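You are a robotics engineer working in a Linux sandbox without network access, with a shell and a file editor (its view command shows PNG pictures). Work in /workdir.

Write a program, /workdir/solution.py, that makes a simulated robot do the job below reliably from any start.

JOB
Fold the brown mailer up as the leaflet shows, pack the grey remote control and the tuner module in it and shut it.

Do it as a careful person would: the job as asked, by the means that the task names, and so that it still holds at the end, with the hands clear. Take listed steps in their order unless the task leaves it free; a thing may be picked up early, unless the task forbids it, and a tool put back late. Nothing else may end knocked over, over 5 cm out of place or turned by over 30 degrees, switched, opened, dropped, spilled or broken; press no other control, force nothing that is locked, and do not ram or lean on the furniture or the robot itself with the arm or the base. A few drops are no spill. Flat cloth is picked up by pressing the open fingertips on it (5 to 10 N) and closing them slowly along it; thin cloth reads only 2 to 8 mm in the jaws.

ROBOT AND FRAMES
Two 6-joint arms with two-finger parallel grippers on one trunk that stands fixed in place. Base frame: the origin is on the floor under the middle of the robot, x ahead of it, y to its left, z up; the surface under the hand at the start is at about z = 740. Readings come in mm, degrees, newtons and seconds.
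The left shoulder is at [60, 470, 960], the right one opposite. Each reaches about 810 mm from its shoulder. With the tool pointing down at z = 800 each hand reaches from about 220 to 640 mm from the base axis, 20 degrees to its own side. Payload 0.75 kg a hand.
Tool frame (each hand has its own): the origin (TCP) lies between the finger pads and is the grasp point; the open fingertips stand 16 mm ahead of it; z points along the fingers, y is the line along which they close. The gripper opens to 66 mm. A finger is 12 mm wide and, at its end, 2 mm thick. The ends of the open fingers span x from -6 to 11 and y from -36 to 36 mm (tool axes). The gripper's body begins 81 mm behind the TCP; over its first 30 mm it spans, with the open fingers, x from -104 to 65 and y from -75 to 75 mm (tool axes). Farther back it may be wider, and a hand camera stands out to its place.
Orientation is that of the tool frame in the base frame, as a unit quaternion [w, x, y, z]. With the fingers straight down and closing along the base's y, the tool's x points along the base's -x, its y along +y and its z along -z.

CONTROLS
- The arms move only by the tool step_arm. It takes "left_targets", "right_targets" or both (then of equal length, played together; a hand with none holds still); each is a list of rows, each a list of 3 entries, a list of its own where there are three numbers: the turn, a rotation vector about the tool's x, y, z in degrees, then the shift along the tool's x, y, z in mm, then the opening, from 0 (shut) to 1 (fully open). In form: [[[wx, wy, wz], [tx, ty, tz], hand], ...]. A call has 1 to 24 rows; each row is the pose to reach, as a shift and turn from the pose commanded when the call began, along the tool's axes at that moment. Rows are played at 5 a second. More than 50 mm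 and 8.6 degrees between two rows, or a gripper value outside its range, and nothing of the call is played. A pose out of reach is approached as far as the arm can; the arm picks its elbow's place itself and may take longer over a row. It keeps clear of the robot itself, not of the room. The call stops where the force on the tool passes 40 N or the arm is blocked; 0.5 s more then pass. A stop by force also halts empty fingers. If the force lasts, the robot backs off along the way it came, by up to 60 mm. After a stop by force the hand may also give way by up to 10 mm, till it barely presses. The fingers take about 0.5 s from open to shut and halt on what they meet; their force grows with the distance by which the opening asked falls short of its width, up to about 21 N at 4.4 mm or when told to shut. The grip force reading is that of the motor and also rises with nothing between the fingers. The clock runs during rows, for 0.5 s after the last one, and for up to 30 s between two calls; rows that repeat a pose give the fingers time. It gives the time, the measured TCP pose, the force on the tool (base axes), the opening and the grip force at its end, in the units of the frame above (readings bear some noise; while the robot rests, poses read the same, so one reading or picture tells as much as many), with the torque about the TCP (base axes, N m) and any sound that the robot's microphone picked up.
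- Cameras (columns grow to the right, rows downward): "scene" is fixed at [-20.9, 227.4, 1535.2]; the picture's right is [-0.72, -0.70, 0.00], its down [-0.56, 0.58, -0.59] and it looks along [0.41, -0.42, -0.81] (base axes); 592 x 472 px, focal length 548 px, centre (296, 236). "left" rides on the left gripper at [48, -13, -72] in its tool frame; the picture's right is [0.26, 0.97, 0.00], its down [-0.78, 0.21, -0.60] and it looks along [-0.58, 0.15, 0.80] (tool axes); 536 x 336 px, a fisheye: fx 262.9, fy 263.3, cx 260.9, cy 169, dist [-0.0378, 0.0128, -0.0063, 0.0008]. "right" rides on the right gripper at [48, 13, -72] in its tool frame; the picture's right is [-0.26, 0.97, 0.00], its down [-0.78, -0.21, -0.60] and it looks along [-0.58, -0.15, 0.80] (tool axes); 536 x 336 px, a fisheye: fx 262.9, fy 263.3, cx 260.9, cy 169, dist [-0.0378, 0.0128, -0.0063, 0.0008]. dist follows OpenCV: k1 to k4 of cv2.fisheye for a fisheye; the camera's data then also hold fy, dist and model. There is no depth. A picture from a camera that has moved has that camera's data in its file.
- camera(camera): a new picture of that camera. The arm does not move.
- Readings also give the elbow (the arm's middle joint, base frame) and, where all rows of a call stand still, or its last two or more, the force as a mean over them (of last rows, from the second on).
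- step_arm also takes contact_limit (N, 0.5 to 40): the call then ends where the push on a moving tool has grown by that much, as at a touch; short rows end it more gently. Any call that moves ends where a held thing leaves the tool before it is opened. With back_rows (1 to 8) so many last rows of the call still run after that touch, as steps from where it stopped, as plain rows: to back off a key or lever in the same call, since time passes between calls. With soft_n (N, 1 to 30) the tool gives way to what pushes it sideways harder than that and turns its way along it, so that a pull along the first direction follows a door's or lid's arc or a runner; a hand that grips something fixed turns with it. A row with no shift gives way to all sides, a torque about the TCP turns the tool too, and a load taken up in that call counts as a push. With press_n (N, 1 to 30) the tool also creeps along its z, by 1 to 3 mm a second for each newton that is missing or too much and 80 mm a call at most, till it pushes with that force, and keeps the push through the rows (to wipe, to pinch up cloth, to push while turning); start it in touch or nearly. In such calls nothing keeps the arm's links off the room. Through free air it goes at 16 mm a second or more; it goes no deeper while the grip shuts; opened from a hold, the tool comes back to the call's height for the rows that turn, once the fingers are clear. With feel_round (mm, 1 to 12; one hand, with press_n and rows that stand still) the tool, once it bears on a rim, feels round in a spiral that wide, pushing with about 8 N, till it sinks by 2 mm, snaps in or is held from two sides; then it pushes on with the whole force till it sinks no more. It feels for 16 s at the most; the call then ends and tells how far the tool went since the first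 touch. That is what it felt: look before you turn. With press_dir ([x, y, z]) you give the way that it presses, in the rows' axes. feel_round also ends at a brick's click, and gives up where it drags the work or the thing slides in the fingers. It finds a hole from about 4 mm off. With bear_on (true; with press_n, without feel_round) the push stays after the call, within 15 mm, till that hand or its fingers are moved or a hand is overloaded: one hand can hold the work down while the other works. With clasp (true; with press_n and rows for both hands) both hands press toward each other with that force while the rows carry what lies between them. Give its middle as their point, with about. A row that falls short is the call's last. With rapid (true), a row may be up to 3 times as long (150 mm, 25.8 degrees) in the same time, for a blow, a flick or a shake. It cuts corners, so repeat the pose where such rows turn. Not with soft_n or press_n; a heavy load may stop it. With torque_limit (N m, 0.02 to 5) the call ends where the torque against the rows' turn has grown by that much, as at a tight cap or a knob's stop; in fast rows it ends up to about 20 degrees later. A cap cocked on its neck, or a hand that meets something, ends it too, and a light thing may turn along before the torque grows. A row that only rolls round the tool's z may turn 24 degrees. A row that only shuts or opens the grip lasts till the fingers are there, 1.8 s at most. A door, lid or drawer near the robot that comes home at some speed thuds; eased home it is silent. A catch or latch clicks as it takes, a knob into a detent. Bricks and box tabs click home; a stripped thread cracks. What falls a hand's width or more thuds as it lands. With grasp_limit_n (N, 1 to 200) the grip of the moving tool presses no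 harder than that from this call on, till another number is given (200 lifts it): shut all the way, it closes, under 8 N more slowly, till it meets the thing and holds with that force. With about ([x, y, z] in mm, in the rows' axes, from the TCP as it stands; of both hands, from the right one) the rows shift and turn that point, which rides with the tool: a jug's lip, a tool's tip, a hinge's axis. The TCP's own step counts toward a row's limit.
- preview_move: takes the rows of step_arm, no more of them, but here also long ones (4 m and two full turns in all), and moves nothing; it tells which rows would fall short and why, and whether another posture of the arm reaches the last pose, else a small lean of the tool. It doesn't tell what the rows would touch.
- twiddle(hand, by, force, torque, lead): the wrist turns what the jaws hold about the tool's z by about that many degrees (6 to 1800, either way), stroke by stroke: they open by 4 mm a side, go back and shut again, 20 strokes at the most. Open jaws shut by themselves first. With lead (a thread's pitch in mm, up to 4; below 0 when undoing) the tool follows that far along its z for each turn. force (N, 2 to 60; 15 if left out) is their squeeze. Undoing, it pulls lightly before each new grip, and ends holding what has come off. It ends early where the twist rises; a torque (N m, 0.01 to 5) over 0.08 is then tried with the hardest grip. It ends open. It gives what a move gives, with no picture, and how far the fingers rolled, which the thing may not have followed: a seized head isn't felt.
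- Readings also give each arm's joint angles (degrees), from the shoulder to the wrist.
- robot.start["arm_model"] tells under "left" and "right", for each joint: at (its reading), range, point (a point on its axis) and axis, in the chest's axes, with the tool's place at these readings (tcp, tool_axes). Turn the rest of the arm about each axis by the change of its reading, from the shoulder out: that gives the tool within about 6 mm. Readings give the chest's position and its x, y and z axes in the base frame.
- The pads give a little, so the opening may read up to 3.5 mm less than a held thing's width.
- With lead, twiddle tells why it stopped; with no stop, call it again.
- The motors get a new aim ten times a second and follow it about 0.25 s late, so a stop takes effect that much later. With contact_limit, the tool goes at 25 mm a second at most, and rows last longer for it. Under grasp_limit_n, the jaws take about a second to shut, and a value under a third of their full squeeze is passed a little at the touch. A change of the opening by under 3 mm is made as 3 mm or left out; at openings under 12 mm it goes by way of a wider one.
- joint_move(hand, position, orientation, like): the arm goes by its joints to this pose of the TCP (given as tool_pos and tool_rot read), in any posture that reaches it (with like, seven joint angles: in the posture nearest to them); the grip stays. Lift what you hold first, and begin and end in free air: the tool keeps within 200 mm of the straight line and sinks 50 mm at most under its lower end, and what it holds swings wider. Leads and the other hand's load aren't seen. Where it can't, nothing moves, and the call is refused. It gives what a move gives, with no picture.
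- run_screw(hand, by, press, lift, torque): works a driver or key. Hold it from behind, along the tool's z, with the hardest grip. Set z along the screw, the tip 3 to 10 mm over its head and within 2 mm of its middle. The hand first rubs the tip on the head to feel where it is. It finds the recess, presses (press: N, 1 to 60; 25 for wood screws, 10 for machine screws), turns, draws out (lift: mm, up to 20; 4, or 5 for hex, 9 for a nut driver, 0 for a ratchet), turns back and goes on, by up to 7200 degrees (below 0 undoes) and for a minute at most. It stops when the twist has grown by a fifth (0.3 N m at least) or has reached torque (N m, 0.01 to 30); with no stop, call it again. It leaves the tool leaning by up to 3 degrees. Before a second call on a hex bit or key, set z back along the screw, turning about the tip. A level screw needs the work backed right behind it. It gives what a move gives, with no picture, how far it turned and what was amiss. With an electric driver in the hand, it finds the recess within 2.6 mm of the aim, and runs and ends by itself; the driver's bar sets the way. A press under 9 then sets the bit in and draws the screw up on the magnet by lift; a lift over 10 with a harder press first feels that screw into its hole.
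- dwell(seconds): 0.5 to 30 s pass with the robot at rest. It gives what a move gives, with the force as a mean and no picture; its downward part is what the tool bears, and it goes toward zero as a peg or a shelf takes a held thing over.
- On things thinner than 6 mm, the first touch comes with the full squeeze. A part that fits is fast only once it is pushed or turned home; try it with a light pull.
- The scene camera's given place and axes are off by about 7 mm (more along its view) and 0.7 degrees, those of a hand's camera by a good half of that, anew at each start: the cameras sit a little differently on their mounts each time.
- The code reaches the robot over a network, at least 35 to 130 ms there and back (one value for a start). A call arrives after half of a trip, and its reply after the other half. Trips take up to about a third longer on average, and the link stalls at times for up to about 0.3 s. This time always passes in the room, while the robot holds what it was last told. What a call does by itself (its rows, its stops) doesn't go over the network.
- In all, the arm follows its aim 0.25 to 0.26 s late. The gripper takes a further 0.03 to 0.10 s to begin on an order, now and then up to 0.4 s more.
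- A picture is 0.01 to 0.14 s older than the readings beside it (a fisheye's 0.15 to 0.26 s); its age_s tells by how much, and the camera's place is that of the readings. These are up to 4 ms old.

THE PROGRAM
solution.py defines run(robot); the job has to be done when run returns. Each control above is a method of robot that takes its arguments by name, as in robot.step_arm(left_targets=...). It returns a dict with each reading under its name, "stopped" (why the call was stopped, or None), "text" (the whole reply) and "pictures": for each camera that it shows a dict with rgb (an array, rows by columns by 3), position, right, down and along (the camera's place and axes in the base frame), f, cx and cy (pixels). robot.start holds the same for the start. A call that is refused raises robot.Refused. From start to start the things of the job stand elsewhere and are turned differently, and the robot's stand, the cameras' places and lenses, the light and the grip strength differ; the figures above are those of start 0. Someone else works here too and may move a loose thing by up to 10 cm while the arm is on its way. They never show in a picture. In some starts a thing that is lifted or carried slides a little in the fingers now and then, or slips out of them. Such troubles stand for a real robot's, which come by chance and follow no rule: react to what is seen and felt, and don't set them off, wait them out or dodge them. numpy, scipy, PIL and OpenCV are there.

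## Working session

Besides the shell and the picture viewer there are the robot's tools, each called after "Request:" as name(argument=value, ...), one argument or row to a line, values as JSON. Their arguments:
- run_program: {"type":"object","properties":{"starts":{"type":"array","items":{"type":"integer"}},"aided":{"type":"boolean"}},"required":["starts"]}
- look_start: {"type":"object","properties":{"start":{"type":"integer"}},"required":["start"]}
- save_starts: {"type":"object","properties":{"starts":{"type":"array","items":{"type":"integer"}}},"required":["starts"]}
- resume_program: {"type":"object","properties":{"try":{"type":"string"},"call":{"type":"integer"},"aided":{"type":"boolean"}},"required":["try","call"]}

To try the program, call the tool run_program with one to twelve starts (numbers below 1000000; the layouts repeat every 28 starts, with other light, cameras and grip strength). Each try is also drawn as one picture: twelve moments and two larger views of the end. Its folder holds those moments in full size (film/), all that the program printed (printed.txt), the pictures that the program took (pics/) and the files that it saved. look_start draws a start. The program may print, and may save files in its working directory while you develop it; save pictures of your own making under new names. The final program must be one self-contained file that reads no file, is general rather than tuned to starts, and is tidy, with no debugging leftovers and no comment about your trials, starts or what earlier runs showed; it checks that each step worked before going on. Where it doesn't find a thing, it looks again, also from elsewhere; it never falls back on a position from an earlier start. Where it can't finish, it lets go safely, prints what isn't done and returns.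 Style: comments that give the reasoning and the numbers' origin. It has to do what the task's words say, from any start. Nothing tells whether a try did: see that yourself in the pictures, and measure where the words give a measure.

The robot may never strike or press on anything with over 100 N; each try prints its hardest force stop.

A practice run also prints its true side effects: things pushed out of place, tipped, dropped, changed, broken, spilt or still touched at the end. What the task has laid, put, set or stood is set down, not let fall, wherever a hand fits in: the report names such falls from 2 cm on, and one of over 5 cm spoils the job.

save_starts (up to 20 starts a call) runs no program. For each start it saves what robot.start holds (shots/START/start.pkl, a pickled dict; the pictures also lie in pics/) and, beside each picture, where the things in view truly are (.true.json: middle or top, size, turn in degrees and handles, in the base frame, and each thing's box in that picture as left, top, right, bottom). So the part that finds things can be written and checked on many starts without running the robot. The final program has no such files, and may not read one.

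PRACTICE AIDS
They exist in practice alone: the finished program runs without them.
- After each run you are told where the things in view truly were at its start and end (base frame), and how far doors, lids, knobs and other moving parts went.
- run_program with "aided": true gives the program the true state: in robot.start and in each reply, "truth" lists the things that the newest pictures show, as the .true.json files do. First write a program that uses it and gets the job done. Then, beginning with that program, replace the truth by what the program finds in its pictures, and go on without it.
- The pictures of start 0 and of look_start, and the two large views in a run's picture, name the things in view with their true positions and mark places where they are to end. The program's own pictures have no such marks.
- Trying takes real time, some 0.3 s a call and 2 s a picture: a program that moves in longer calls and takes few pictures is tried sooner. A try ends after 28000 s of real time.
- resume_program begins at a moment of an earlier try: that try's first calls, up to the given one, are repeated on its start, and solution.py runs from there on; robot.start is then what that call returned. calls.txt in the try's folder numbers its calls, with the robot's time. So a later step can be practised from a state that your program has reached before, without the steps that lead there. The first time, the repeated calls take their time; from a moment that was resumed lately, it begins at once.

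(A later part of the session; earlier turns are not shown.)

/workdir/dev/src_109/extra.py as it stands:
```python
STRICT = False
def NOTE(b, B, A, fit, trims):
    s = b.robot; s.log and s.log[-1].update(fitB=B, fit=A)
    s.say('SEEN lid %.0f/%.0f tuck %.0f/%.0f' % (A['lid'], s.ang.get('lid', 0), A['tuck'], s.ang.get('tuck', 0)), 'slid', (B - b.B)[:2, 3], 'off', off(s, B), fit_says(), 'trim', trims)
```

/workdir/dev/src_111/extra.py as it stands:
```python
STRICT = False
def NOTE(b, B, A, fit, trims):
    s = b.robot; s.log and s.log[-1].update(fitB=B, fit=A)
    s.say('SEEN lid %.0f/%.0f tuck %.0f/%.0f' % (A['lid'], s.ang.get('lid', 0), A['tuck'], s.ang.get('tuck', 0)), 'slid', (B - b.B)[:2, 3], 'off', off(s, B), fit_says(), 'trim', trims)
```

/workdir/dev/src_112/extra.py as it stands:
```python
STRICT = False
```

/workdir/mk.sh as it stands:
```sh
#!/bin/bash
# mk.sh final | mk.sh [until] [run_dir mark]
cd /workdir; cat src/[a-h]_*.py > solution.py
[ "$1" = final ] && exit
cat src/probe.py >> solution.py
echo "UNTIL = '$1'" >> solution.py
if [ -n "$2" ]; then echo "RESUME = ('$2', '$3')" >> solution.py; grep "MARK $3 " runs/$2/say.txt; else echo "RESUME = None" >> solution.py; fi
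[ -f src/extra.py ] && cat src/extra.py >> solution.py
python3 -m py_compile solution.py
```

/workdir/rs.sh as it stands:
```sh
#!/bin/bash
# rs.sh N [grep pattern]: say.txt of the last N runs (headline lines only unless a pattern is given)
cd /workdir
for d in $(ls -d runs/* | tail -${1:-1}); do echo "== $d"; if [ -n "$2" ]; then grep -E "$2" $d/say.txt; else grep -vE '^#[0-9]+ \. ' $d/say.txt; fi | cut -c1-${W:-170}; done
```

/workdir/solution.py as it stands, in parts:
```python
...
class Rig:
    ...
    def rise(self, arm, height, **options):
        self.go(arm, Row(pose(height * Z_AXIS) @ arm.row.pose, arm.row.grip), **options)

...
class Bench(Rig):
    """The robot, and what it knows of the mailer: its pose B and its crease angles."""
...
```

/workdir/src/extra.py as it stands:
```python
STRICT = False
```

Request:
run_program(
  starts=[121],
  aided=true,
)

```text
start 121: the program ran to its end; ended at 319 s after 162 calls; force stops 0; side effects: none; picture: runs/141_start121/film.png
truly, at the start (base frame, mm): brown mailer middle [333.0, 26.0, 741.0], turned -90.0 degrees; grey remote control middle [506.0, -238.0, 749.0], turned 109.0 degrees; brown mailer inside top [337.0, 26.0, 743.0], turned -90.0 degrees; tuner module middle [360.0, 407.0, 748.0], turned 8.0 degrees; brown mailer right wall top middle [333.0, -132.0, 741.0], turned to 0.0 degrees (shut 90.0, open 0.0); brown mailer right outer wall middle [333.0, -98.0, 741.0], turned to -0.0 degrees (shut 90.0, open 0.0); brown mailer right inner wall middle [334.0, -165.0, 741.0], turned to 0.0 degrees (shut 90.0, open 0.0); brown mailer right front ear middle [248.0, -89.0, 741.0], turned to -0.0 degrees (shut 90.0, open 0.0); brown mailer right back ear middle [419.0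, -89.0, 741.0], turned to 0.0 degrees (shut 90.0, open 0.0); swab tube middle [475.0, 527.0, 785.0], turned -90.0 degrees; brown mailer front wall middle [246.0, 25.0, 741.0], turned to 0.0 degrees (shut 90.0, open 0.0); brown mailer back wall middle [420.0, 26.0, 741.0], turned to -0.0 degrees (shut 90.0, open 0.0); air blower middle [400.0, 527.0, 796.0], turned -90.0 degrees; brown mailer right lid wing middle [506.0, -78.0, 741.0], turned to 0.0 degrees (shut 90.0, open 0.0); screen cleaner middle [550.0, 527.0, 792.0], turned -90.0 degrees; brown mailer left inner wall middle [332.0, 217.0, 741.0], turned to 0.0 degrees (shut 90.0, open 0.0)
truly, at the end (base frame, mm): brown mailer middle [354.0, -9.0, 741.0], turned -91.0 degrees; grey remote control middle [524.0, -266.0, 749.0], turned -175.0 degrees; brown mailer inside top [358.0, -10.0, 743.0], turned -91.0 degrees; tuner module middle [360.0, 407.0, 748.0], turned 8.0 degrees; brown mailer left inner wall middle [356.0, 176.0, 760.0], turned to 35.9 degrees (shut 90.0, open 0.0); lens brush middle [325.0, 527.0, 789.0], turned -90.0 degrees; brown mailer right inner wall middle [351.0, -201.0, 742.0], turned to -0.0 degrees (shut 90.0, open 0.0); air blower middle [400.0, 527.0, 796.0], turned -90.0 degrees; brown mailer right wall top middle [352.0, -167.0, 742.0], turned to 0.2 degrees (shut 90.0, open 0.0); brown mailer left wall top middle [355.0, 148.0, 742.0], turned to 1.0 degrees (shut 90.0, open 0.0); swab tube middle [475.0, 527.0, 785.0], turned -90.0 degrees; brown mailer right outer wall middle [352.0, -133.0, 742.0], turned to 0.0 degrees (shut 90.0, open 0.0); brown mailer left outer wall middle [355.0, 115.0, 742.0], turned to 0.0 degrees (shut 90.0, open 0.0); brown mailer right front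 ear middle [267.0, -123.0, 742.0], turned to 0.0 degrees (shut 90.0, open 0.0); brown mailer left front ear middle [269.0, 85.0, 766.0], turned to 81.7 degrees (shut 90.0, open 0.0); brown mailer right back ear middle [438.0, -125.0, 742.0], turned to 0.0 degrees (shut 90.0, open 0.0)
truly, parts that move: brown mailer right wall top turns from 90 (shut) to 0 (open) degrees: 0 at the start, 0 to 0.2 on the way, 0.2 at the end; brown mailer right outer wall turns from 90 (shut) to 0 (open) degrees: -0 at the start, -0 to -0 on the way, 0 at the end; brown mailer right inner wall turns from 90 (shut) to 0 (open) degrees: 0 at the start, 0 to 0 on the way, -0 at the end; brown mailer right front ear turns from 90 (shut) to 0 (open) degrees: -0 at the start, -0 to -0 on the way, 0 at the end; brown mailer right back ear turns from 90 (shut) to 0 (open) degrees: 0 at the start, 0 to 0 on the way, 0 at the end; brown mailer front wall turns from 90 (shut) to 0 (open) degrees: 0 at the start, 0 to 0.1 on the way, 0 at the end; brown mailer back wall turns from 90 (shut) to 0 (open) degrees: -0 at the start, -0 to -0 on the way, 0 at the end; brown mailer right lid wing turns from 90 (shut) to 0 (open) degrees: 0 at the start, 0 to 0 on the way, 0 at the end
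ok
```

```bash
cd /workdir && W=150 ./rs.sh 1 "STOP|TROUBLE|sync|brace|SURVEY|MARK|GAVE" | tail -32
```

```text
== runs/141_start121
#1 . sync left
#2 . sync right
#26 MARK set_up t 42.8 real 22 
#62 SURVEY slide_blank:24 r True n438 s1.00 e0.19 B [348. -11.  -0.] off [-2.9 -1.2 -0.1] 
#100 MARK make_room t 175.6 real 93 
#105 SURVEY hold_floor:6 l True n437 s0.95 e0.21 B [349. -10.  -0.] off [-1.7  0.2 -0.2] 
#135 . brace:7 r [-0.1 43.8  3.5] e [ 0  1 -1] F [-1 11 19] w 0.0 o 10 
#140 . brace:7 r [ 0.  43.5  3.5] e [ 1  0 -1] F [-2  3 16] w 0.0 o 5 
#144 SURVEY prepare_side:13 l True n443 s0.95 e0.19 B [351. -11.  -0.] off [-2.2 -0.7 -0.4] lfear=82/82 lbear=-0/0 linn=38/36
#158 SURVEY prepare_side:13 l True n442 s0.96 e0.19 B [351. -11.  -1.] off [-1.7  0.4  0.4] lbear=81/81
#162 MARK prepare_left t 318.8 real 158 
```

```bash
cd /workdir && ./mk.sh final && cat > dev/stop_test.py <<'EOF'
import pickle, glob, numpy as np, sys
sys.path.insert(0, '/workdir')
import solution as S
start = pickle.load(open(sorted(glob.glob('/workdir/shots/*/start.pkl'))[0], 'rb'))
class Fake:
    class Refused(Exception): pass
    def __init__(s, script): s.start, s.script, s.log = start, list(script), []
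    def reply(s, what):
        why = s.script.pop(0) if s.script else None
        s.log.append(what + ('!' if why else ''))
        if why == 'refuse': raise s.Refused('no')
        return {**start, 'stopped': why}
    def step_arm(s, **k): return s.reply('step:' + '+'.join(x[0] for x in k if 'targets' in x))
    def joint_move(s, **k): return s.reply('pin:' + k['hand'][0])
R = 'stopped in row 2 (right hand): the force on the tool passed its limit at 40 N'
L = R.replace('right', 'left'); G = 'stopped in row 2 (left hand): the held thing left the tool'
for name, script, load in (('no stop', [], None), ('holder jolt', [R], None), ('jolt, mover pin stopped', [R, None, R], None),
        ('jolt, holder pin stopped', [R, R], None), ('jolt, pin refused', [R, 'refuse'], None), ('mover stop', [L], None),
        ('card slid', [G], None), ('good slipped', [G], 'tuner module'), ('endless jolts', [R, None, None] * 5, None)):
    f = Fake(script); b = S.Bench(f); b.left.load = load
    for a in b.arms: a.command_known = True
    try: b.rise(b.left, 70); out = 'done'
    except S.Trouble as t: out = 'Trouble'
    print(f'{name:26} {out:8} holder pinned={b.right.command_known}', f.log)
EOF
python3 dev/stop_test.py; awk 'length > 120' solution.py | wc -l; python3 -m pyflakes solution.py 2>&1 | head; grep -niE "start [0-9]|trial|earlier run|debug|truth|open\(" solution.py | head
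```

```text
no stop                    Trouble  holder pinned=True []
holder jolt                Trouble  holder pinned=True []
jolt, mover pin stopped    Trouble  holder pinned=True []
jolt, holder pin stopped   Trouble  holder pinned=True []
jolt, pin refused          Trouble  holder pinned=True []
mover stop                 Trouble  holder pinned=True []
card slid                  Trouble  holder pinned=True []
good slipped               Trouble  holder pinned=True []
endless jolts              Trouble  holder pinned=True []
0
python3.13: No module named pyflakes
```

```bash
cd /workdir && sed -i 's/b.rise(b.left, 70)/b.rise(b.left, -70)/' dev/stop_test.py && python3 dev/stop_test.py
```

```text
no stop                    done     holder pinned=True ['step:l']
holder jolt                done     holder pinned=True ['step:l!', 'pin:r', 'pin:l', 'step:l']
jolt, mover pin stopped    Trouble  holder pinned=True ['step:l!', 'pin:r', 'pin:l!', 'pin:r']
jolt, holder pin stopped   Trouble  holder pinned=True ['step:l!', 'pin:r!', 'pin:r']
jolt, pin refused          done     holder pinned=False ['step:l!', 'pin:r!', 'pin:l', 'step:l']
mover stop                 Trouble  holder pinned=True ['step:l!', 'pin:r']
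card slid                  done     holder pinned=True ['step:l!', 'pin:r', 'pin:l', 'step:l']
good slipped               Trouble  holder pinned=True ['step:l!', 'pin:r']
endless jolts              Trouble  holder pinned=True ['step:l!', 'pin:r', 'pin:l', 'step:l!', 'pin:r', 'pin:l', 'step:l!', 'pin:r', 'pin:l', 'step:l!', 'pin:r']
```

```bash
cd /workdir && ./mk.sh final && python3 -m py_compile solution.py && md5sum solution.py && cp solution.py dev/final_142.py
```

```text
0ce442d381c3bf8e1de55f698c0b9eae  solution.py
```

Request:
run_program(
  starts=[123,124,125,126,127,128],
)

```text
start 123: the program ran to its end; ended at 1048 s after 478 calls; force stops 0; side effects: none; picture: runs/142_start123/film.png
truly, at the start (base frame, mm): brown mailer middle [340.0, 21.0, 741.0], turned -67.0 degrees; grey remote control middle [476.0, -299.0, 749.0], turned 159.0 degrees; brown mailer inside top [344.0, 22.0, 743.0], turned -67.0 degrees; tuner module middle [535.0, 278.0, 748.0], turned 138.0 degrees; brown mailer right front ear middle [305.0, -118.0, 741.0], turned to -0.0 degrees (shut 90.0, open 0.0); brown mailer left outer wall middle [292.0, 135.0, 741.0], turned to -0.0 degrees (shut 90.0, open 0.0); brown mailer left wall top middle [279.0, 166.0, 741.0], turned to 0.0 degrees (shut 90.0, open 0.0); brown mailer left back ear middle [375.0, 160.0, 741.0], turned to 0.0 degrees (shut 90.0, open 0.0); brown mailer right wall top middle [401.0, -125.0, 741.0], turned to 0.0 degrees (shut 90.0, open 0.0); brown mailer right outer wall middle [388.0, -94.0, 741.0], turned to -0.0 degrees (shut 90.0, open 0.0); brown mailer right inner wall middle [413.0, -156.0, 741.0], turned to 0.0 degrees (shut 90.0, open 0.0); brown mailer left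 inner wall middle [267.0, 197.0, 741.0], turned to 0.0 degrees (shut 90.0, open 0.0); brown mailer left front ear middle [217.0, 94.0, 741.0], turned to -0.0 degrees (shut 90.0, open 0.0); brown mailer back wall middle [420.0, 54.0, 741.0], turned to -0.0 degrees (shut 90.0, open 0.0); brown mailer front wall middle [260.0, -13.0, 741.0], turned to 0.0 degrees (shut 90.0, open 0.0); brown mailer left lid wing middle [460.0, 183.0, 741.0], turned to 0.0 degrees (shut 90.0, open 0.0)
truly, at the end (base frame, mm): brown mailer middle [354.0, -6.0, 741.0], turned -91.0 degrees; grey remote control middle [384.0, 0.0, 752.0], turned 180.0 degrees; brown mailer inside top [358.0, -6.0, 743.0], turned -91.0 degrees; tuner module middle [325.0, -15.0, 751.0], turned 180.0 degrees; lens brush middle [325.0, 427.0, 789.0], turned -90.0 degrees; air blower middle [400.0, 427.0, 796.0], turned -90.0 degrees; swab tube middle [475.0, 427.0, 785.0], turned -90.0 degrees; brown mailer right wall top middle [353.0, -96.0, 802.0], turned to 90.9 degrees (shut 90.0, open 0.0); brown mailer left wall top middle [356.0, 84.0, 802.0], turned to 93.8 degrees (shut 90.0, open 0.0); brown mailer right outer wall middle [353.0, -100.0, 772.0], turned to 89.5 degrees (shut 90.0, open 0.0); screen cleaner middle [550.0, 427.0, 792.0], turned -90.0 degrees; brown mailer right inner wall middle [353.0, -93.0, 772.0], turned to 88.4 degrees (shut 90.0, open 0.0); brown mailer right lid wing middle [354.0, -87.0, 778.0], turned to 93.5 degrees (shut 90.0, open 0.0); brown mailer left outer wall middle [356.0, 87.0, 772.0], turned to 89.6 degrees (shut 90.0, open 0.0); brown mailer left inner wall middle [356.0, 80.0, 772.0], turned to 85.5 degrees (shut 90.0, open 0.0); brown mailer left lid wing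 middle [356.0, 75.0, 778.0], turned to 93.0 degrees (shut 90.0, open 0.0)
truly, parts that move: brown mailer right front ear turns from 90 (shut) to 0 (open) degrees: -0 at the start, -0 to 158.2 on the way, 89.5 at the end; brown mailer left outer wall turns from 90 (shut) to 0 (open) degrees: -0 at the start, -0.1 to 90.4 on the way, 89.6 at the end; brown mailer left wall top turns from 90 (shut) to 0 (open) degrees: 0 at the start, 0 to 97.1 on the way, 93.8 at the end; brown mailer left back ear turns from 90 (shut) to 0 (open) degrees: 0 at the start, 0 to 156.7 on the way, 89.5 at the end; brown mailer right wall top turns from 90 (shut) to 0 (open) degrees: 0 at the start, 0 to 93 on the way, 90.9 at the end; brown mailer right outer wall turns from 90 (shut) to 0 (open) degrees: -0 at the start, -0.1 to 90 on the way, 89.5 at the end; brown mailer right inner wall turns from 90 (shut) to 0 (open) degrees: 0 at the start, 0 to 105 on the way, 88.4 at the end; brown mailer left inner wall turns from 90 (shut) to 0 (open) degrees: 0 at the start, 0 to 105.8 on the way, 85.5 at the end
The mailer is folded, packed and shut.

start 124: the program ran to its end; ended at 1057 s after 498 calls; force stops 0; side effects: none; picture: runs/142_start124/film.png
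truly, at the start (base frame, mm): brown mailer middle [354.0, -31.0, 741.0], turned -109.0 degrees; grey remote control middle [353.0, -326.0, 749.0], turned -74.0 degrees; brown mailer inside top [358.0, -32.0, 743.0], turned -109.0 degrees; tuner module middle [350.0, 244.0, 748.0], turned -54.0 degrees; brown mailer left inner wall middle [415.0, 150.0, 741.0], turned to 0.0 degrees (shut 90.0, open 0.0); brown mailer left wall top middle [405.0, 118.0, 741.0], turned to 0.0 degrees (shut 90.0, open 0.0); brown mailer left outer wall middle [394.0, 86.0, 741.0], turned to -0.0 degrees (shut 90.0, open 0.0); brown mailer left front ear middle [310.0, 105.0, 741.0], turned to -0.0 degrees (shut 90.0, open 0.0); brown mailer left back ear middle [472.0, 50.0, 741.0], turned to 0.0 degrees (shut 90.0, open 0.0); brown mailer front wall middle [272.0, -3.0, 741.0], turned to 0.0 degrees (shut 90.0, open 0.0); brown mailer right back ear middle [398.0, -167.0, 741.0], turned to 0.0 degrees (shut 90.0, open 0.0); brown mailer right wall top middle [304.0, -181.0, 741.0], turned to 0.0 degrees (shut 90.0, open 0.0); brown mailer right inner wall middle [293.0, -212.0, 741.0], turned to 0.0 degrees (shut 90.0, open 0.0); brown mailer right outer wall middle [314.0, -148.0, 741.0], turned to -0.0 degrees (shut 90.0, open 0.0); brown mailer back wall middle [437.0, -59.0, 741.0], turned to -0.0 degrees (shut 90.0, open 0.0); brown mailer left lid wing middle [552.0, 12.0, 741.0], turned to 0.0 degrees (shut 90.0, open 0.0)
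truly, at the end (base frame, mm): brown mailer middle [355.0, 0.0, 741.0], turned -90.0 degrees; grey remote control middle [386.0, 8.0, 752.0], turned -2.0 degrees; brown mailer inside top [359.0, 0.0, 743.0], turned -90.0 degrees; tuner module middle [325.0, -7.0, 751.0], turned 178.0 degrees; air blower middle [400.0, 427.0, 796.0], turned -90.0 degrees; swab tube middle [475.0, 427.0, 785.0], turned -90.0 degrees; brown mailer right wall top middle [355.0, -90.0, 803.0], turned to 88.2 degrees (shut 90.0, open 0.0); brown mailer left wall top middle [356.0, 90.0, 802.0], turned to 93.4 degrees (shut 90.0, open 0.0); brown mailer right outer wall middle [355.0, -93.0, 772.0], turned to 89.5 degrees (shut 90.0, open 0.0); screen cleaner middle [550.0, 427.0, 792.0], turned -90.0 degrees; brown mailer right inner wall middle [355.0, -86.0, 773.0], turned to 91.1 degrees (shut 90.0, open 0.0); brown mailer right lid wing middle [356.0, -81.0, 778.0], turned to 91.3 degrees (shut 90.0, open 0.0); brown mailer left outer wall middle [356.0, 94.0, 772.0], turned to 89.6 degrees (shut 90.0, open 0.0); brown mailer left inner wall middle [356.0, 86.0, 772.0], turned to 85.9 degrees (shut 90.0, open 0.0); brown mailer left lid wing middle [357.0, 81.0, 778.0], turned to 91.5 degrees (shut 90.0, open 0.0); caddy middle [430.0, 583.0, 754.0], turned -90.0 degrees
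truly, parts that move: brown mailer left inner wall turns from 90 (shut) to 0 (open) degrees: 0 at the start, -0.1 to 105.5 on the way, 85.9 at the end; brown mailer left wall top turns from 90 (shut) to 0 (open) degrees: 0 at the start, 0 to 94.8 on the way, 93.4 at the end; brown mailer left outer wall turns from 90 (shut) to 0 (open) degrees: -0 at the start, -0.1 to 90.4 on the way, 89.6 at the end; brown mailer left front ear turns from 90 (shut) to 0 (open) degrees: -0 at the start, -0 to 161.1 on the way, 89.5 at the end; brown mailer left back ear turns from 90 (shut) to 0 (open) degrees: 0 at the start, 0 to 160.1 on the way, 89.5 at the end; brown mailer front wall turns from 90 (shut) to 0 (open) degrees: 0 at the start, 0 to 92.2 on the way, 89.3 at the end; brown mailer right back ear turns from 90 (shut) to 0 (open) degrees: 0 at the start, 0 to 156.4 on the way, 89.5 at the end; brown mailer right wall top turns from 90 (shut) to 0 (open) degrees: 0 at the start, 0 to 91 on the way, 88.2 at the end
The mailer is folded, packed and shut.

start 125: the program ran to its end; ended at 1094 s after 494 calls; force stops 0; side effects: none; picture: runs/142_start125/film.png
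truly, at the start (base frame, mm): brown mailer middle [349.0, -31.0, 741.0], turned -90.0 degrees; grey remote control middle [447.0, -281.0, 749.0], turned 134.0 degrees; brown mailer inside top [353.0, -31.0, 743.0], turned -90.0 degrees; tuner module middle [579.0, 234.0, 748.0], turned -170.0 degrees; brown mailer right outer wall middle [349.0, -155.0, 741.0], turned to -0.0 degrees (shut 90.0, open 0.0); brown mailer right wall top middle [349.0, -189.0, 741.0], turned to 0.0 degrees (shut 90.0, open 0.0); brown mailer right front ear middle [264.0, -146.0, 741.0], turned to -0.0 degrees (shut 90.0, open 0.0); brown mailer right inner wall middle [349.0, -222.0, 741.0], turned to 0.0 degrees (shut 90.0, open 0.0); brown mailer right back ear middle [435.0, -146.0, 741.0], turned to 0.0 degrees (shut 90.0, open 0.0); brown mailer front wall middle [263.0, -31.0, 741.0], turned to 0.0 degrees (shut 90.0, open 0.0); brown mailer back wall middle [437.0, -31.0, 741.0], turned to -0.0 degrees (shut 90.0, open 0.0); brown mailer right lid wing middle [523.0, -135.0, 741.0], turned to 0.0 degrees (shut 90.0, open 0.0); caddy middle [430.0, 583.0, 754.0], turned -90.0 degrees; brown mailer lid middle [522.0, -31.0, 741.0], turned to -0.0 degrees (shut 90.0, open 0.0); brown mailer left front ear middle [264.0, 84.0, 741.0], turned to -0.0 degrees (shut 90.0, open 0.0); brown mailer left outer wall middle [349.0, 93.0, 741.0], turned to -0.0 degrees (shut 90.0, open 0.0)
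truly, at the end (base frame, mm): brown mailer middle [354.0, -6.0, 741.0], turned -91.0 degrees; grey remote control middle [386.0, 0.0, 752.0], turned 179.0 degrees; brown mailer inside top [358.0, -6.0, 743.0], turned -91.0 degrees; tuner module middle [325.0, -13.0, 751.0], turned -180.0 degrees; lens brush middle [325.0, 427.0, 789.0], turned -90.0 degrees; air blower middle [400.0, 427.0, 796.0], turned -90.0 degrees; swab tube middle [475.0, 427.0, 785.0], turned -90.0 degrees; brown mailer right wall top middle [353.0, -96.0, 802.0], turned to 91.3 degrees (shut 90.0, open 0.0); brown mailer left wall top middle [355.0, 85.0, 803.0], turned to 84.7 degrees (shut 90.0, open 0.0); brown mailer right outer wall middle [353.0, -99.0, 772.0], turned to 89.6 degrees (shut 90.0, open 0.0); screen cleaner middle [550.0, 427.0, 792.0], turned -90.0 degrees; brown mailer right inner wall middle [354.0, -92.0, 772.0], turned to 88.1 degrees (shut 90.0, open 0.0); brown mailer right lid wing middle [354.0, -87.0, 778.0], turned to 92.2 degrees (shut 90.0, open 0.0); brown mailer left outer wall middle [355.0, 88.0, 772.0], turned to 89.6 degrees (shut 90.0, open 0.0); brown mailer left inner wall middle [355.0, 81.0, 773.0], turned to 94.6 degrees (shut 90.0, open 0.0); brown mailer left lid wing middle [356.0, 76.0, 778.0], turned to 92.0 degrees (shut 90.0, open 0.0)
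truly, parts that move: brown mailer right outer wall turns from 90 (shut) to 0 (open) degrees: -0 at the start, -0.1 to 90.4 on the way, 89.6 at the end; brown mailer right wall top turns from 90 (shut) to 0 (open) degrees: 0 at the start, 0 to 95 on the way, 91.3 at the end; brown mailer right front ear turns from 90 (shut) to 0 (open) degrees: -0 at the start, -0 to 159.9 on the way, 89.5 at the end; brown mailer right inner wall turns from 90 (shut) to 0 (open) degrees: 0 at the start, 0 to 110.2 on the way, 88.1 at the end; brown mailer right back ear turns from 90 (shut) to 0 (open) degrees: 0 at the start, 0 to 158.6 on the way, 89.5 at the end; brown mailer front wall turns from 90 (shut) to 0 (open) degrees: 0 at the start, 0 to 92.1 on the way, 89.3 at the end; brown mailer back wall turns from 90 (shut) to 0 (open) degrees: -0 at the start, -0 to 91.3 on the way, 91.1 at the end; brown mailer right lid wing turns from 90 (shut) to 0 (open) degrees: 0 at the start, -1.4 to 172 on the way, 92.2 at the end
The mailer is folded, packed and shut.

start 126: the program ran to its end; ended at 1097 s after 519 calls; force stops 0; side effects: none; picture: runs/142_start126/film.png
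truly, at the start (base frame, mm): brown mailer middle [330.0, 7.0, 741.0], turned -72.0 degrees; grey remote control middle [467.0, -293.0, 749.0], turned -180.0 degrees; brown mailer inside top [334.0, 8.0, 743.0], turned -72.0 degrees; tuner module middle [473.0, 278.0, 748.0], turned -141.0 degrees; brown mailer left outer wall middle [292.0, 125.0, 741.0], turned to -0.0 degrees (shut 90.0, open 0.0); brown mailer left back ear middle [377.0, 143.0, 741.0], turned to 0.0 degrees (shut 90.0, open 0.0); brown mailer left wall top middle [282.0, 158.0, 741.0], turned to 0.0 degrees (shut 90.0, open 0.0); brown mailer right outer wall middle [367.0, -111.0, 741.0], turned to -0.0 degrees (shut 90.0, open 0.0); brown mailer right front ear middle [283.0, -128.0, 741.0], turned to -0.0 degrees (shut 90.0, open 0.0); brown mailer right wall top middle [378.0, -143.0, 741.0], turned to 0.0 degrees (shut 90.0, open 0.0); brown mailer left inner wall middle [272.0, 189.0, 741.0], turned to 0.0 degrees (shut 90.0, open 0.0); brown mailer right inner wall middle [388.0, -175.0, 741.0], turned to 0.0 degrees (shut 90.0, open 0.0); brown mailer back wall middle [413.0, 34.0, 741.0], turned to -0.0 degrees (shut 90.0, open 0.0); brown mailer left front ear middle [213.0, 91.0, 741.0], turned to -0.0 degrees (shut 90.0, open 0.0); brown mailer left lid wing middle [463.0, 159.0, 741.0], turned to 0.0 degrees (shut 90.0, open 0.0); brown mailer right back ear middle [446.0, -76.0, 741.0], turned to 0.0 degrees (shut 90.0, open 0.0)
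truly, at the end (base frame, mm): brown mailer middle [356.0, -1.0, 741.0], turned -91.0 degrees; grey remote control middle [387.0, 6.0, 752.0], turned 179.0 degrees; tuner module middle [337.0, -7.0, 751.0], turned 179.0 degrees; lens brush middle [325.0, 427.0, 789.0], turned -90.0 degrees; air blower middle [400.0, 427.0, 796.0], turned -90.0 degrees; swab tube middle [475.0, 427.0, 785.0], turned -90.0 degrees; brown mailer right wall top middle [355.0, -91.0, 802.0], turned to 91.6 degrees (shut 90.0, open 0.0); brown mailer left wall top middle [357.0, 89.0, 802.0], turned to 93.2 degrees (shut 90.0, open 0.0); screen cleaner middle [550.0, 427.0, 792.0], turned -90.0 degrees; brown mailer right outer wall middle [355.0, -94.0, 772.0], turned to 89.6 degrees (shut 90.0, open 0.0); brown mailer left outer wall middle [357.0, 93.0, 772.0], turned to 89.6 degrees (shut 90.0, open 0.0); brown mailer right inner wall middle [355.0, -87.0, 772.0], turned to 87.8 degrees (shut 90.0, open 0.0); brown mailer right lid wing middle [356.0, -82.0, 778.0], turned to 91.7 degrees (shut 90.0, open 0.0); brown mailer left inner wall middle [357.0, 86.0, 772.0], turned to 86.1 degrees (shut 90.0, open 0.0); brown mailer left lid wing middle [358.0, 80.0, 778.0], turned to 93.5 degrees (shut 90.0, open 0.0); caddy middle [430.0, 583.0, 754.0], turned -90.0 degrees
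truly, parts that move: brown mailer left outer wall turns from 90 (shut) to 0 (open) degrees: -0 at the start, -0 to 90.4 on the way, 89.6 at the end; brown mailer left back ear turns from 90 (shut) to 0 (open) degrees: 0 at the start, 0 to 156.1 on the way, 89.5 at the end; brown mailer left wall top turns from 90 (shut) to 0 (open) degrees: 0 at the start, 0 to 95.5 on the way, 93.2 at the end; brown mailer right outer wall turns from 90 (shut) to 0 (open) degrees: -0 at the start, -0.1 to 90.4 on the way, 89.6 at the end; brown mailer right front ear turns from 90 (shut) to 0 (open) degrees: -0 at the start, -0 to 161.2 on the way, 89.5 at the end; brown mailer right wall top turns from 90 (shut) to 0 (open) degrees: 0 at the start, 0 to 94.7 on the way, 91.6 at the end; brown mailer left inner wall turns from 90 (shut) to 0 (open) degrees: 0 at the start, 0 to 109.9 on the way, 86.1 at the end; brown mailer right inner wall turns from 90 (shut) to 0 (open) degrees: 0 at the start, 0 to 102 on the way, 87.8 at the end
The mailer is folded, packed and shut.

start 127: the program ran to its end; ended at 1062 s after 482 calls; force stops 0; side effects: none; picture: runs/142_start127/film.png
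truly, at the start (base frame, mm): brown mailer middle [327.0, -54.0, 741.0], turned -61.0 degrees; grey remote control middle [447.0, -406.0, 749.0], turned -172.0 degrees; brown mailer inside top [330.0, -52.0, 743.0], turned -61.0 degrees; tuner module middle [463.0, 268.0, 748.0], turned -93.0 degrees; brown mailer right inner wall middle [419.0, -222.0, 741.0], turned to 0.0 degrees (shut 90.0, open 0.0); brown mailer right wall top middle [403.0, -193.0, 741.0], turned to 0.0 degrees (shut 90.0, open 0.0); brown mailer right front ear middle [307.0, -196.0, 741.0], turned to -0.0 degrees (shut 90.0, open 0.0); brown mailer right outer wall middle [386.0, -163.0, 741.0], turned to -0.0 degrees (shut 90.0, open 0.0); brown mailer right back ear middle [457.0, -114.0, 741.0], turned to 0.0 degrees (shut 90.0, open 0.0); brown mailer left outer wall middle [267.0, 55.0, 741.0], turned to -0.0 degrees (shut 90.0, open 0.0); brown mailer left wall top middle [251.0, 84.0, 741.0], turned to 0.0 degrees (shut 90.0, open 0.0); brown mailer left inner wall middle [235.0, 113.0, 741.0], turned to 0.0 degrees (shut 90.0, open 0.0); brown mailer left back ear middle [347.0, 88.0, 741.0], turned to 0.0 degrees (shut 90.0, open 0.0); brown mailer front wall middle [251.0, -96.0, 741.0], turned to 0.0 degrees (shut 90.0, open 0.0); brown mailer left front ear middle [196.0, 5.0, 741.0], turned to -0.0 degrees (shut 90.0, open 0.0); brown mailer back wall middle [403.0, -12.0, 741.0], turned to -0.0 degrees (shut 90.0, open 0.0)
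truly, at the end (base frame, mm): brown mailer middle [357.0, -6.0, 741.0], turned -91.0 degrees; grey remote control middle [389.0, -2.0, 752.0], turned 0.0 degrees; brown mailer inside top [361.0, -6.0, 743.0], turned -91.0 degrees; tuner module middle [334.0, -11.0, 751.0], turned 179.0 degrees; lens brush middle [325.0, 377.0, 789.0], turned -90.0 degrees; air blower middle [400.0, 377.0, 796.0], turned -90.0 degrees; swab tube middle [475.0, 377.0, 785.0], turned -90.0 degrees; brown mailer right wall top middle [355.0, -96.0, 802.0], turned to 91.2 degrees (shut 90.0, open 0.0); screen cleaner middle [550.0, 377.0, 792.0], turned -90.0 degrees; brown mailer left wall top middle [358.0, 85.0, 803.0], turned to 89.5 degrees (shut 90.0, open 0.0); brown mailer right outer wall middle [355.0, -99.0, 772.0], turned to 89.6 degrees (shut 90.0, open 0.0); brown mailer right inner wall middle [355.0, -92.0, 772.0], turned to 88.1 degrees (shut 90.0, open 0.0); brown mailer right lid wing middle [356.0, -87.0, 778.0], turned to 91.6 degrees (shut 90.0, open 0.0); brown mailer left outer wall middle [359.0, 88.0, 772.0], turned to 89.5 degrees (shut 90.0, open 0.0); brown mailer left inner wall middle [358.0, 81.0, 773.0], turned to 89.9 degrees (shut 90.0, open 0.0); brown mailer left lid wing middle [359.0, 75.0, 778.0], turned to 92.5 degrees (shut 90.0, open 0.0)
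truly, parts that move: brown mailer right inner wall turns from 90 (shut) to 0 (open) degrees: 0 at the start, 0 to 109.6 on the way, 88.1 at the end; brown mailer right wall top turns from 90 (shut) to 0 (open) degrees: 0 at the start, 0 to 94.6 on the way, 91.2 at the end; brown mailer right front ear turns from 90 (shut) to 0 (open) degrees: -0 at the start, -0 to 160.3 on the way, 89.5 at the end; brown mailer right outer wall turns from 90 (shut) to 0 (open) degrees: -0 at the start, -0.1 to 90.4 on the way, 89.6 at the end; brown mailer right back ear turns from 90 (shut) to 0 (open) degrees: 0 at the start, 0 to 158.7 on the way, 89.7 at the end; brown mailer left outer wall turns from 90 (shut) to 0 (open) degrees: -0 at the start, -0.1 to 90.4 on the way, 89.5 at the end; brown mailer left wall top turns from 90 (shut) to 0 (open) degrees: 0 at the start, 0 to 90.2 on the way, 89.5 at the end; brown mailer left inner wall turns from 90 (shut) to 0 (open) degrees: 0 at the start, 0 to 111 on the way, 89.9 at the end
The mailer is folded, packed and shut.

start 128: the program ran to its end; ended at 1146 s after 561 calls; force stops 0; side effects: none; picture: runs/142_start128/film.png
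truly, at the start (base frame, mm): brown mailer middle [347.0, -30.0, 741.0], turned -86.0 degrees; grey remote control middle [384.0, -312.0, 749.0], turned 68.0 degrees; brown mailer inside top [351.0, -30.0, 743.0], turned -86.0 degrees; tuner module middle [364.0, 293.0, 748.0], turned 118.0 degrees; brown mailer right wall top middle [356.0, -187.0, 741.0], turned to 0.0 degrees (shut 90.0, open 0.0); brown mailer right outer wall middle [354.0, -154.0, 741.0], turned to -0.0 degrees (shut 90.0, open 0.0); brown mailer right inner wall middle [359.0, -221.0, 741.0], turned to 0.0 degrees (shut 90.0, open 0.0); brown mailer right back ear middle [439.0, -139.0, 741.0], turned to 0.0 degrees (shut 90.0, open 0.0); brown mailer right front ear middle [268.0, -150.0, 741.0], turned to -0.0 degrees (shut 90.0, open 0.0); brown mailer left wall top middle [337.0, 128.0, 741.0], turned to 0.0 degrees (shut 90.0, open 0.0); brown mailer left inner wall middle [335.0, 161.0, 741.0], turned to 0.0 degrees (shut 90.0, open 0.0); brown mailer left outer wall middle [339.0, 94.0, 741.0], turned to -0.0 degrees (shut 90.0, open 0.0); brown mailer left front ear middle [254.0, 79.0, 741.0], turned to -0.0 degrees (shut 90.0, open 0.0); brown mailer right lid wing middle [526.0, -123.0, 741.0], turned to 0.0 degrees (shut 90.0, open 0.0); brown mailer left back ear middle [425.0, 90.0, 741.0], turned to 0.0 degrees (shut 90.0, open 0.0); brown mailer back wall middle [434.0, -24.0, 741.0], turned to -0.0 degrees (shut 90.0, open 0.0)
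truly, at the end (base frame, mm): brown mailer middle [353.0, -2.0, 741.0], turned -90.0 degrees; grey remote control middle [383.0, 6.0, 752.0], turned 1.0 degrees; tuner module middle [332.0, 3.0, 751.0], turned 0.0 degrees; lens brush middle [325.0, 427.0, 789.0], turned -90.0 degrees; air blower middle [400.0, 427.0, 796.0], turned -90.0 degrees; swab tube middle [475.0, 427.0, 785.0], turned -90.0 degrees; brown mailer right wall top middle [353.0, -92.0, 803.0], turned to 89.4 degrees (shut 90.0, open 0.0); brown mailer left wall top middle [353.0, 89.0, 803.0], turned to 90.0 degrees (shut 90.0, open 0.0); brown mailer right outer wall middle [353.0, -95.0, 772.0], turned to 89.5 degrees (shut 90.0, open 0.0); screen cleaner middle [550.0, 427.0, 792.0], turned -90.0 degrees; brown mailer right inner wall middle [353.0, -88.0, 773.0], turned to 90.0 degrees (shut 90.0, open 0.0); brown mailer right lid wing middle [354.0, -83.0, 778.0], turned to 91.7 degrees (shut 90.0, open 0.0); brown mailer left outer wall middle [353.0, 92.0, 772.0], turned to 89.5 degrees (shut 90.0, open 0.0); brown mailer left inner wall middle [353.0, 85.0, 773.0], turned to 89.3 degrees (shut 90.0, open 0.0); brown mailer left lid wing middle [354.0, 79.0, 778.0], turned to 92.6 degrees (shut 90.0, open 0.0); brown mailer lid middle [353.0, -2.0, 800.0], turned to 91.2 degrees (shut 90.0, open 0.0)
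truly, parts that move: brown mailer right wall top turns from 90 (shut) to 0 (open) degrees: 0 at the start, 0 to 92.3 on the way, 89.4 at the end; brown mailer right outer wall turns from 90 (shut) to 0 (open) degrees: -0 at the start, -0.1 to 90.4 on the way, 89.5 at the end; brown mailer right inner wall turns from 90 (shut) to 0 (open) degrees: 0 at the start, 0 to 107.6 on the way, 90 at the end; brown mailer right back ear turns from 90 (shut) to 0 (open) degrees: 0 at the start, 0 to 158.3 on the way, 90 at the end; brown mailer right front ear turns from 90 (shut) to 0 (open) degrees: -0 at the start, -0 to 160.9 on the way, 89.5 at the end; brown mailer left wall top turns from 90 (shut) to 0 (open) degrees: 0 at the start, 0 to 96.5 on the way, 90 at the end; brown mailer left inner wall turns from 90 (shut) to 0 (open) degrees: 0 at the start, -0.1 to 107 on the way, 89.3 at the end; brown mailer left outer wall turns from 90 (shut) to 0 (open) degrees: -0 at the start, -0.1 to 90.4 on the way, 89.5 at the end
The mailer is folded, packed and shut.
```

```bash
cd /workdir && md5sum solution.py dev/final_142.py && wc -l solution.py && ls runs | tail -20
```

```text
0ce442d381c3bf8e1de55f698c0b9eae  solution.py
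0ce442d381c3bf8e1de55f698c0b9eae  dev/final_142.py
1997 solution.py
133_start117
133_start118
133_start119
133_start120
133_start121
133_start122
134_start121
135_start121
136_start121
137_start121
138_start132
139_start121
140_start132
141_start121
142_start123
142_start124
142_start125
142_start126
142_start127
142_start128
```

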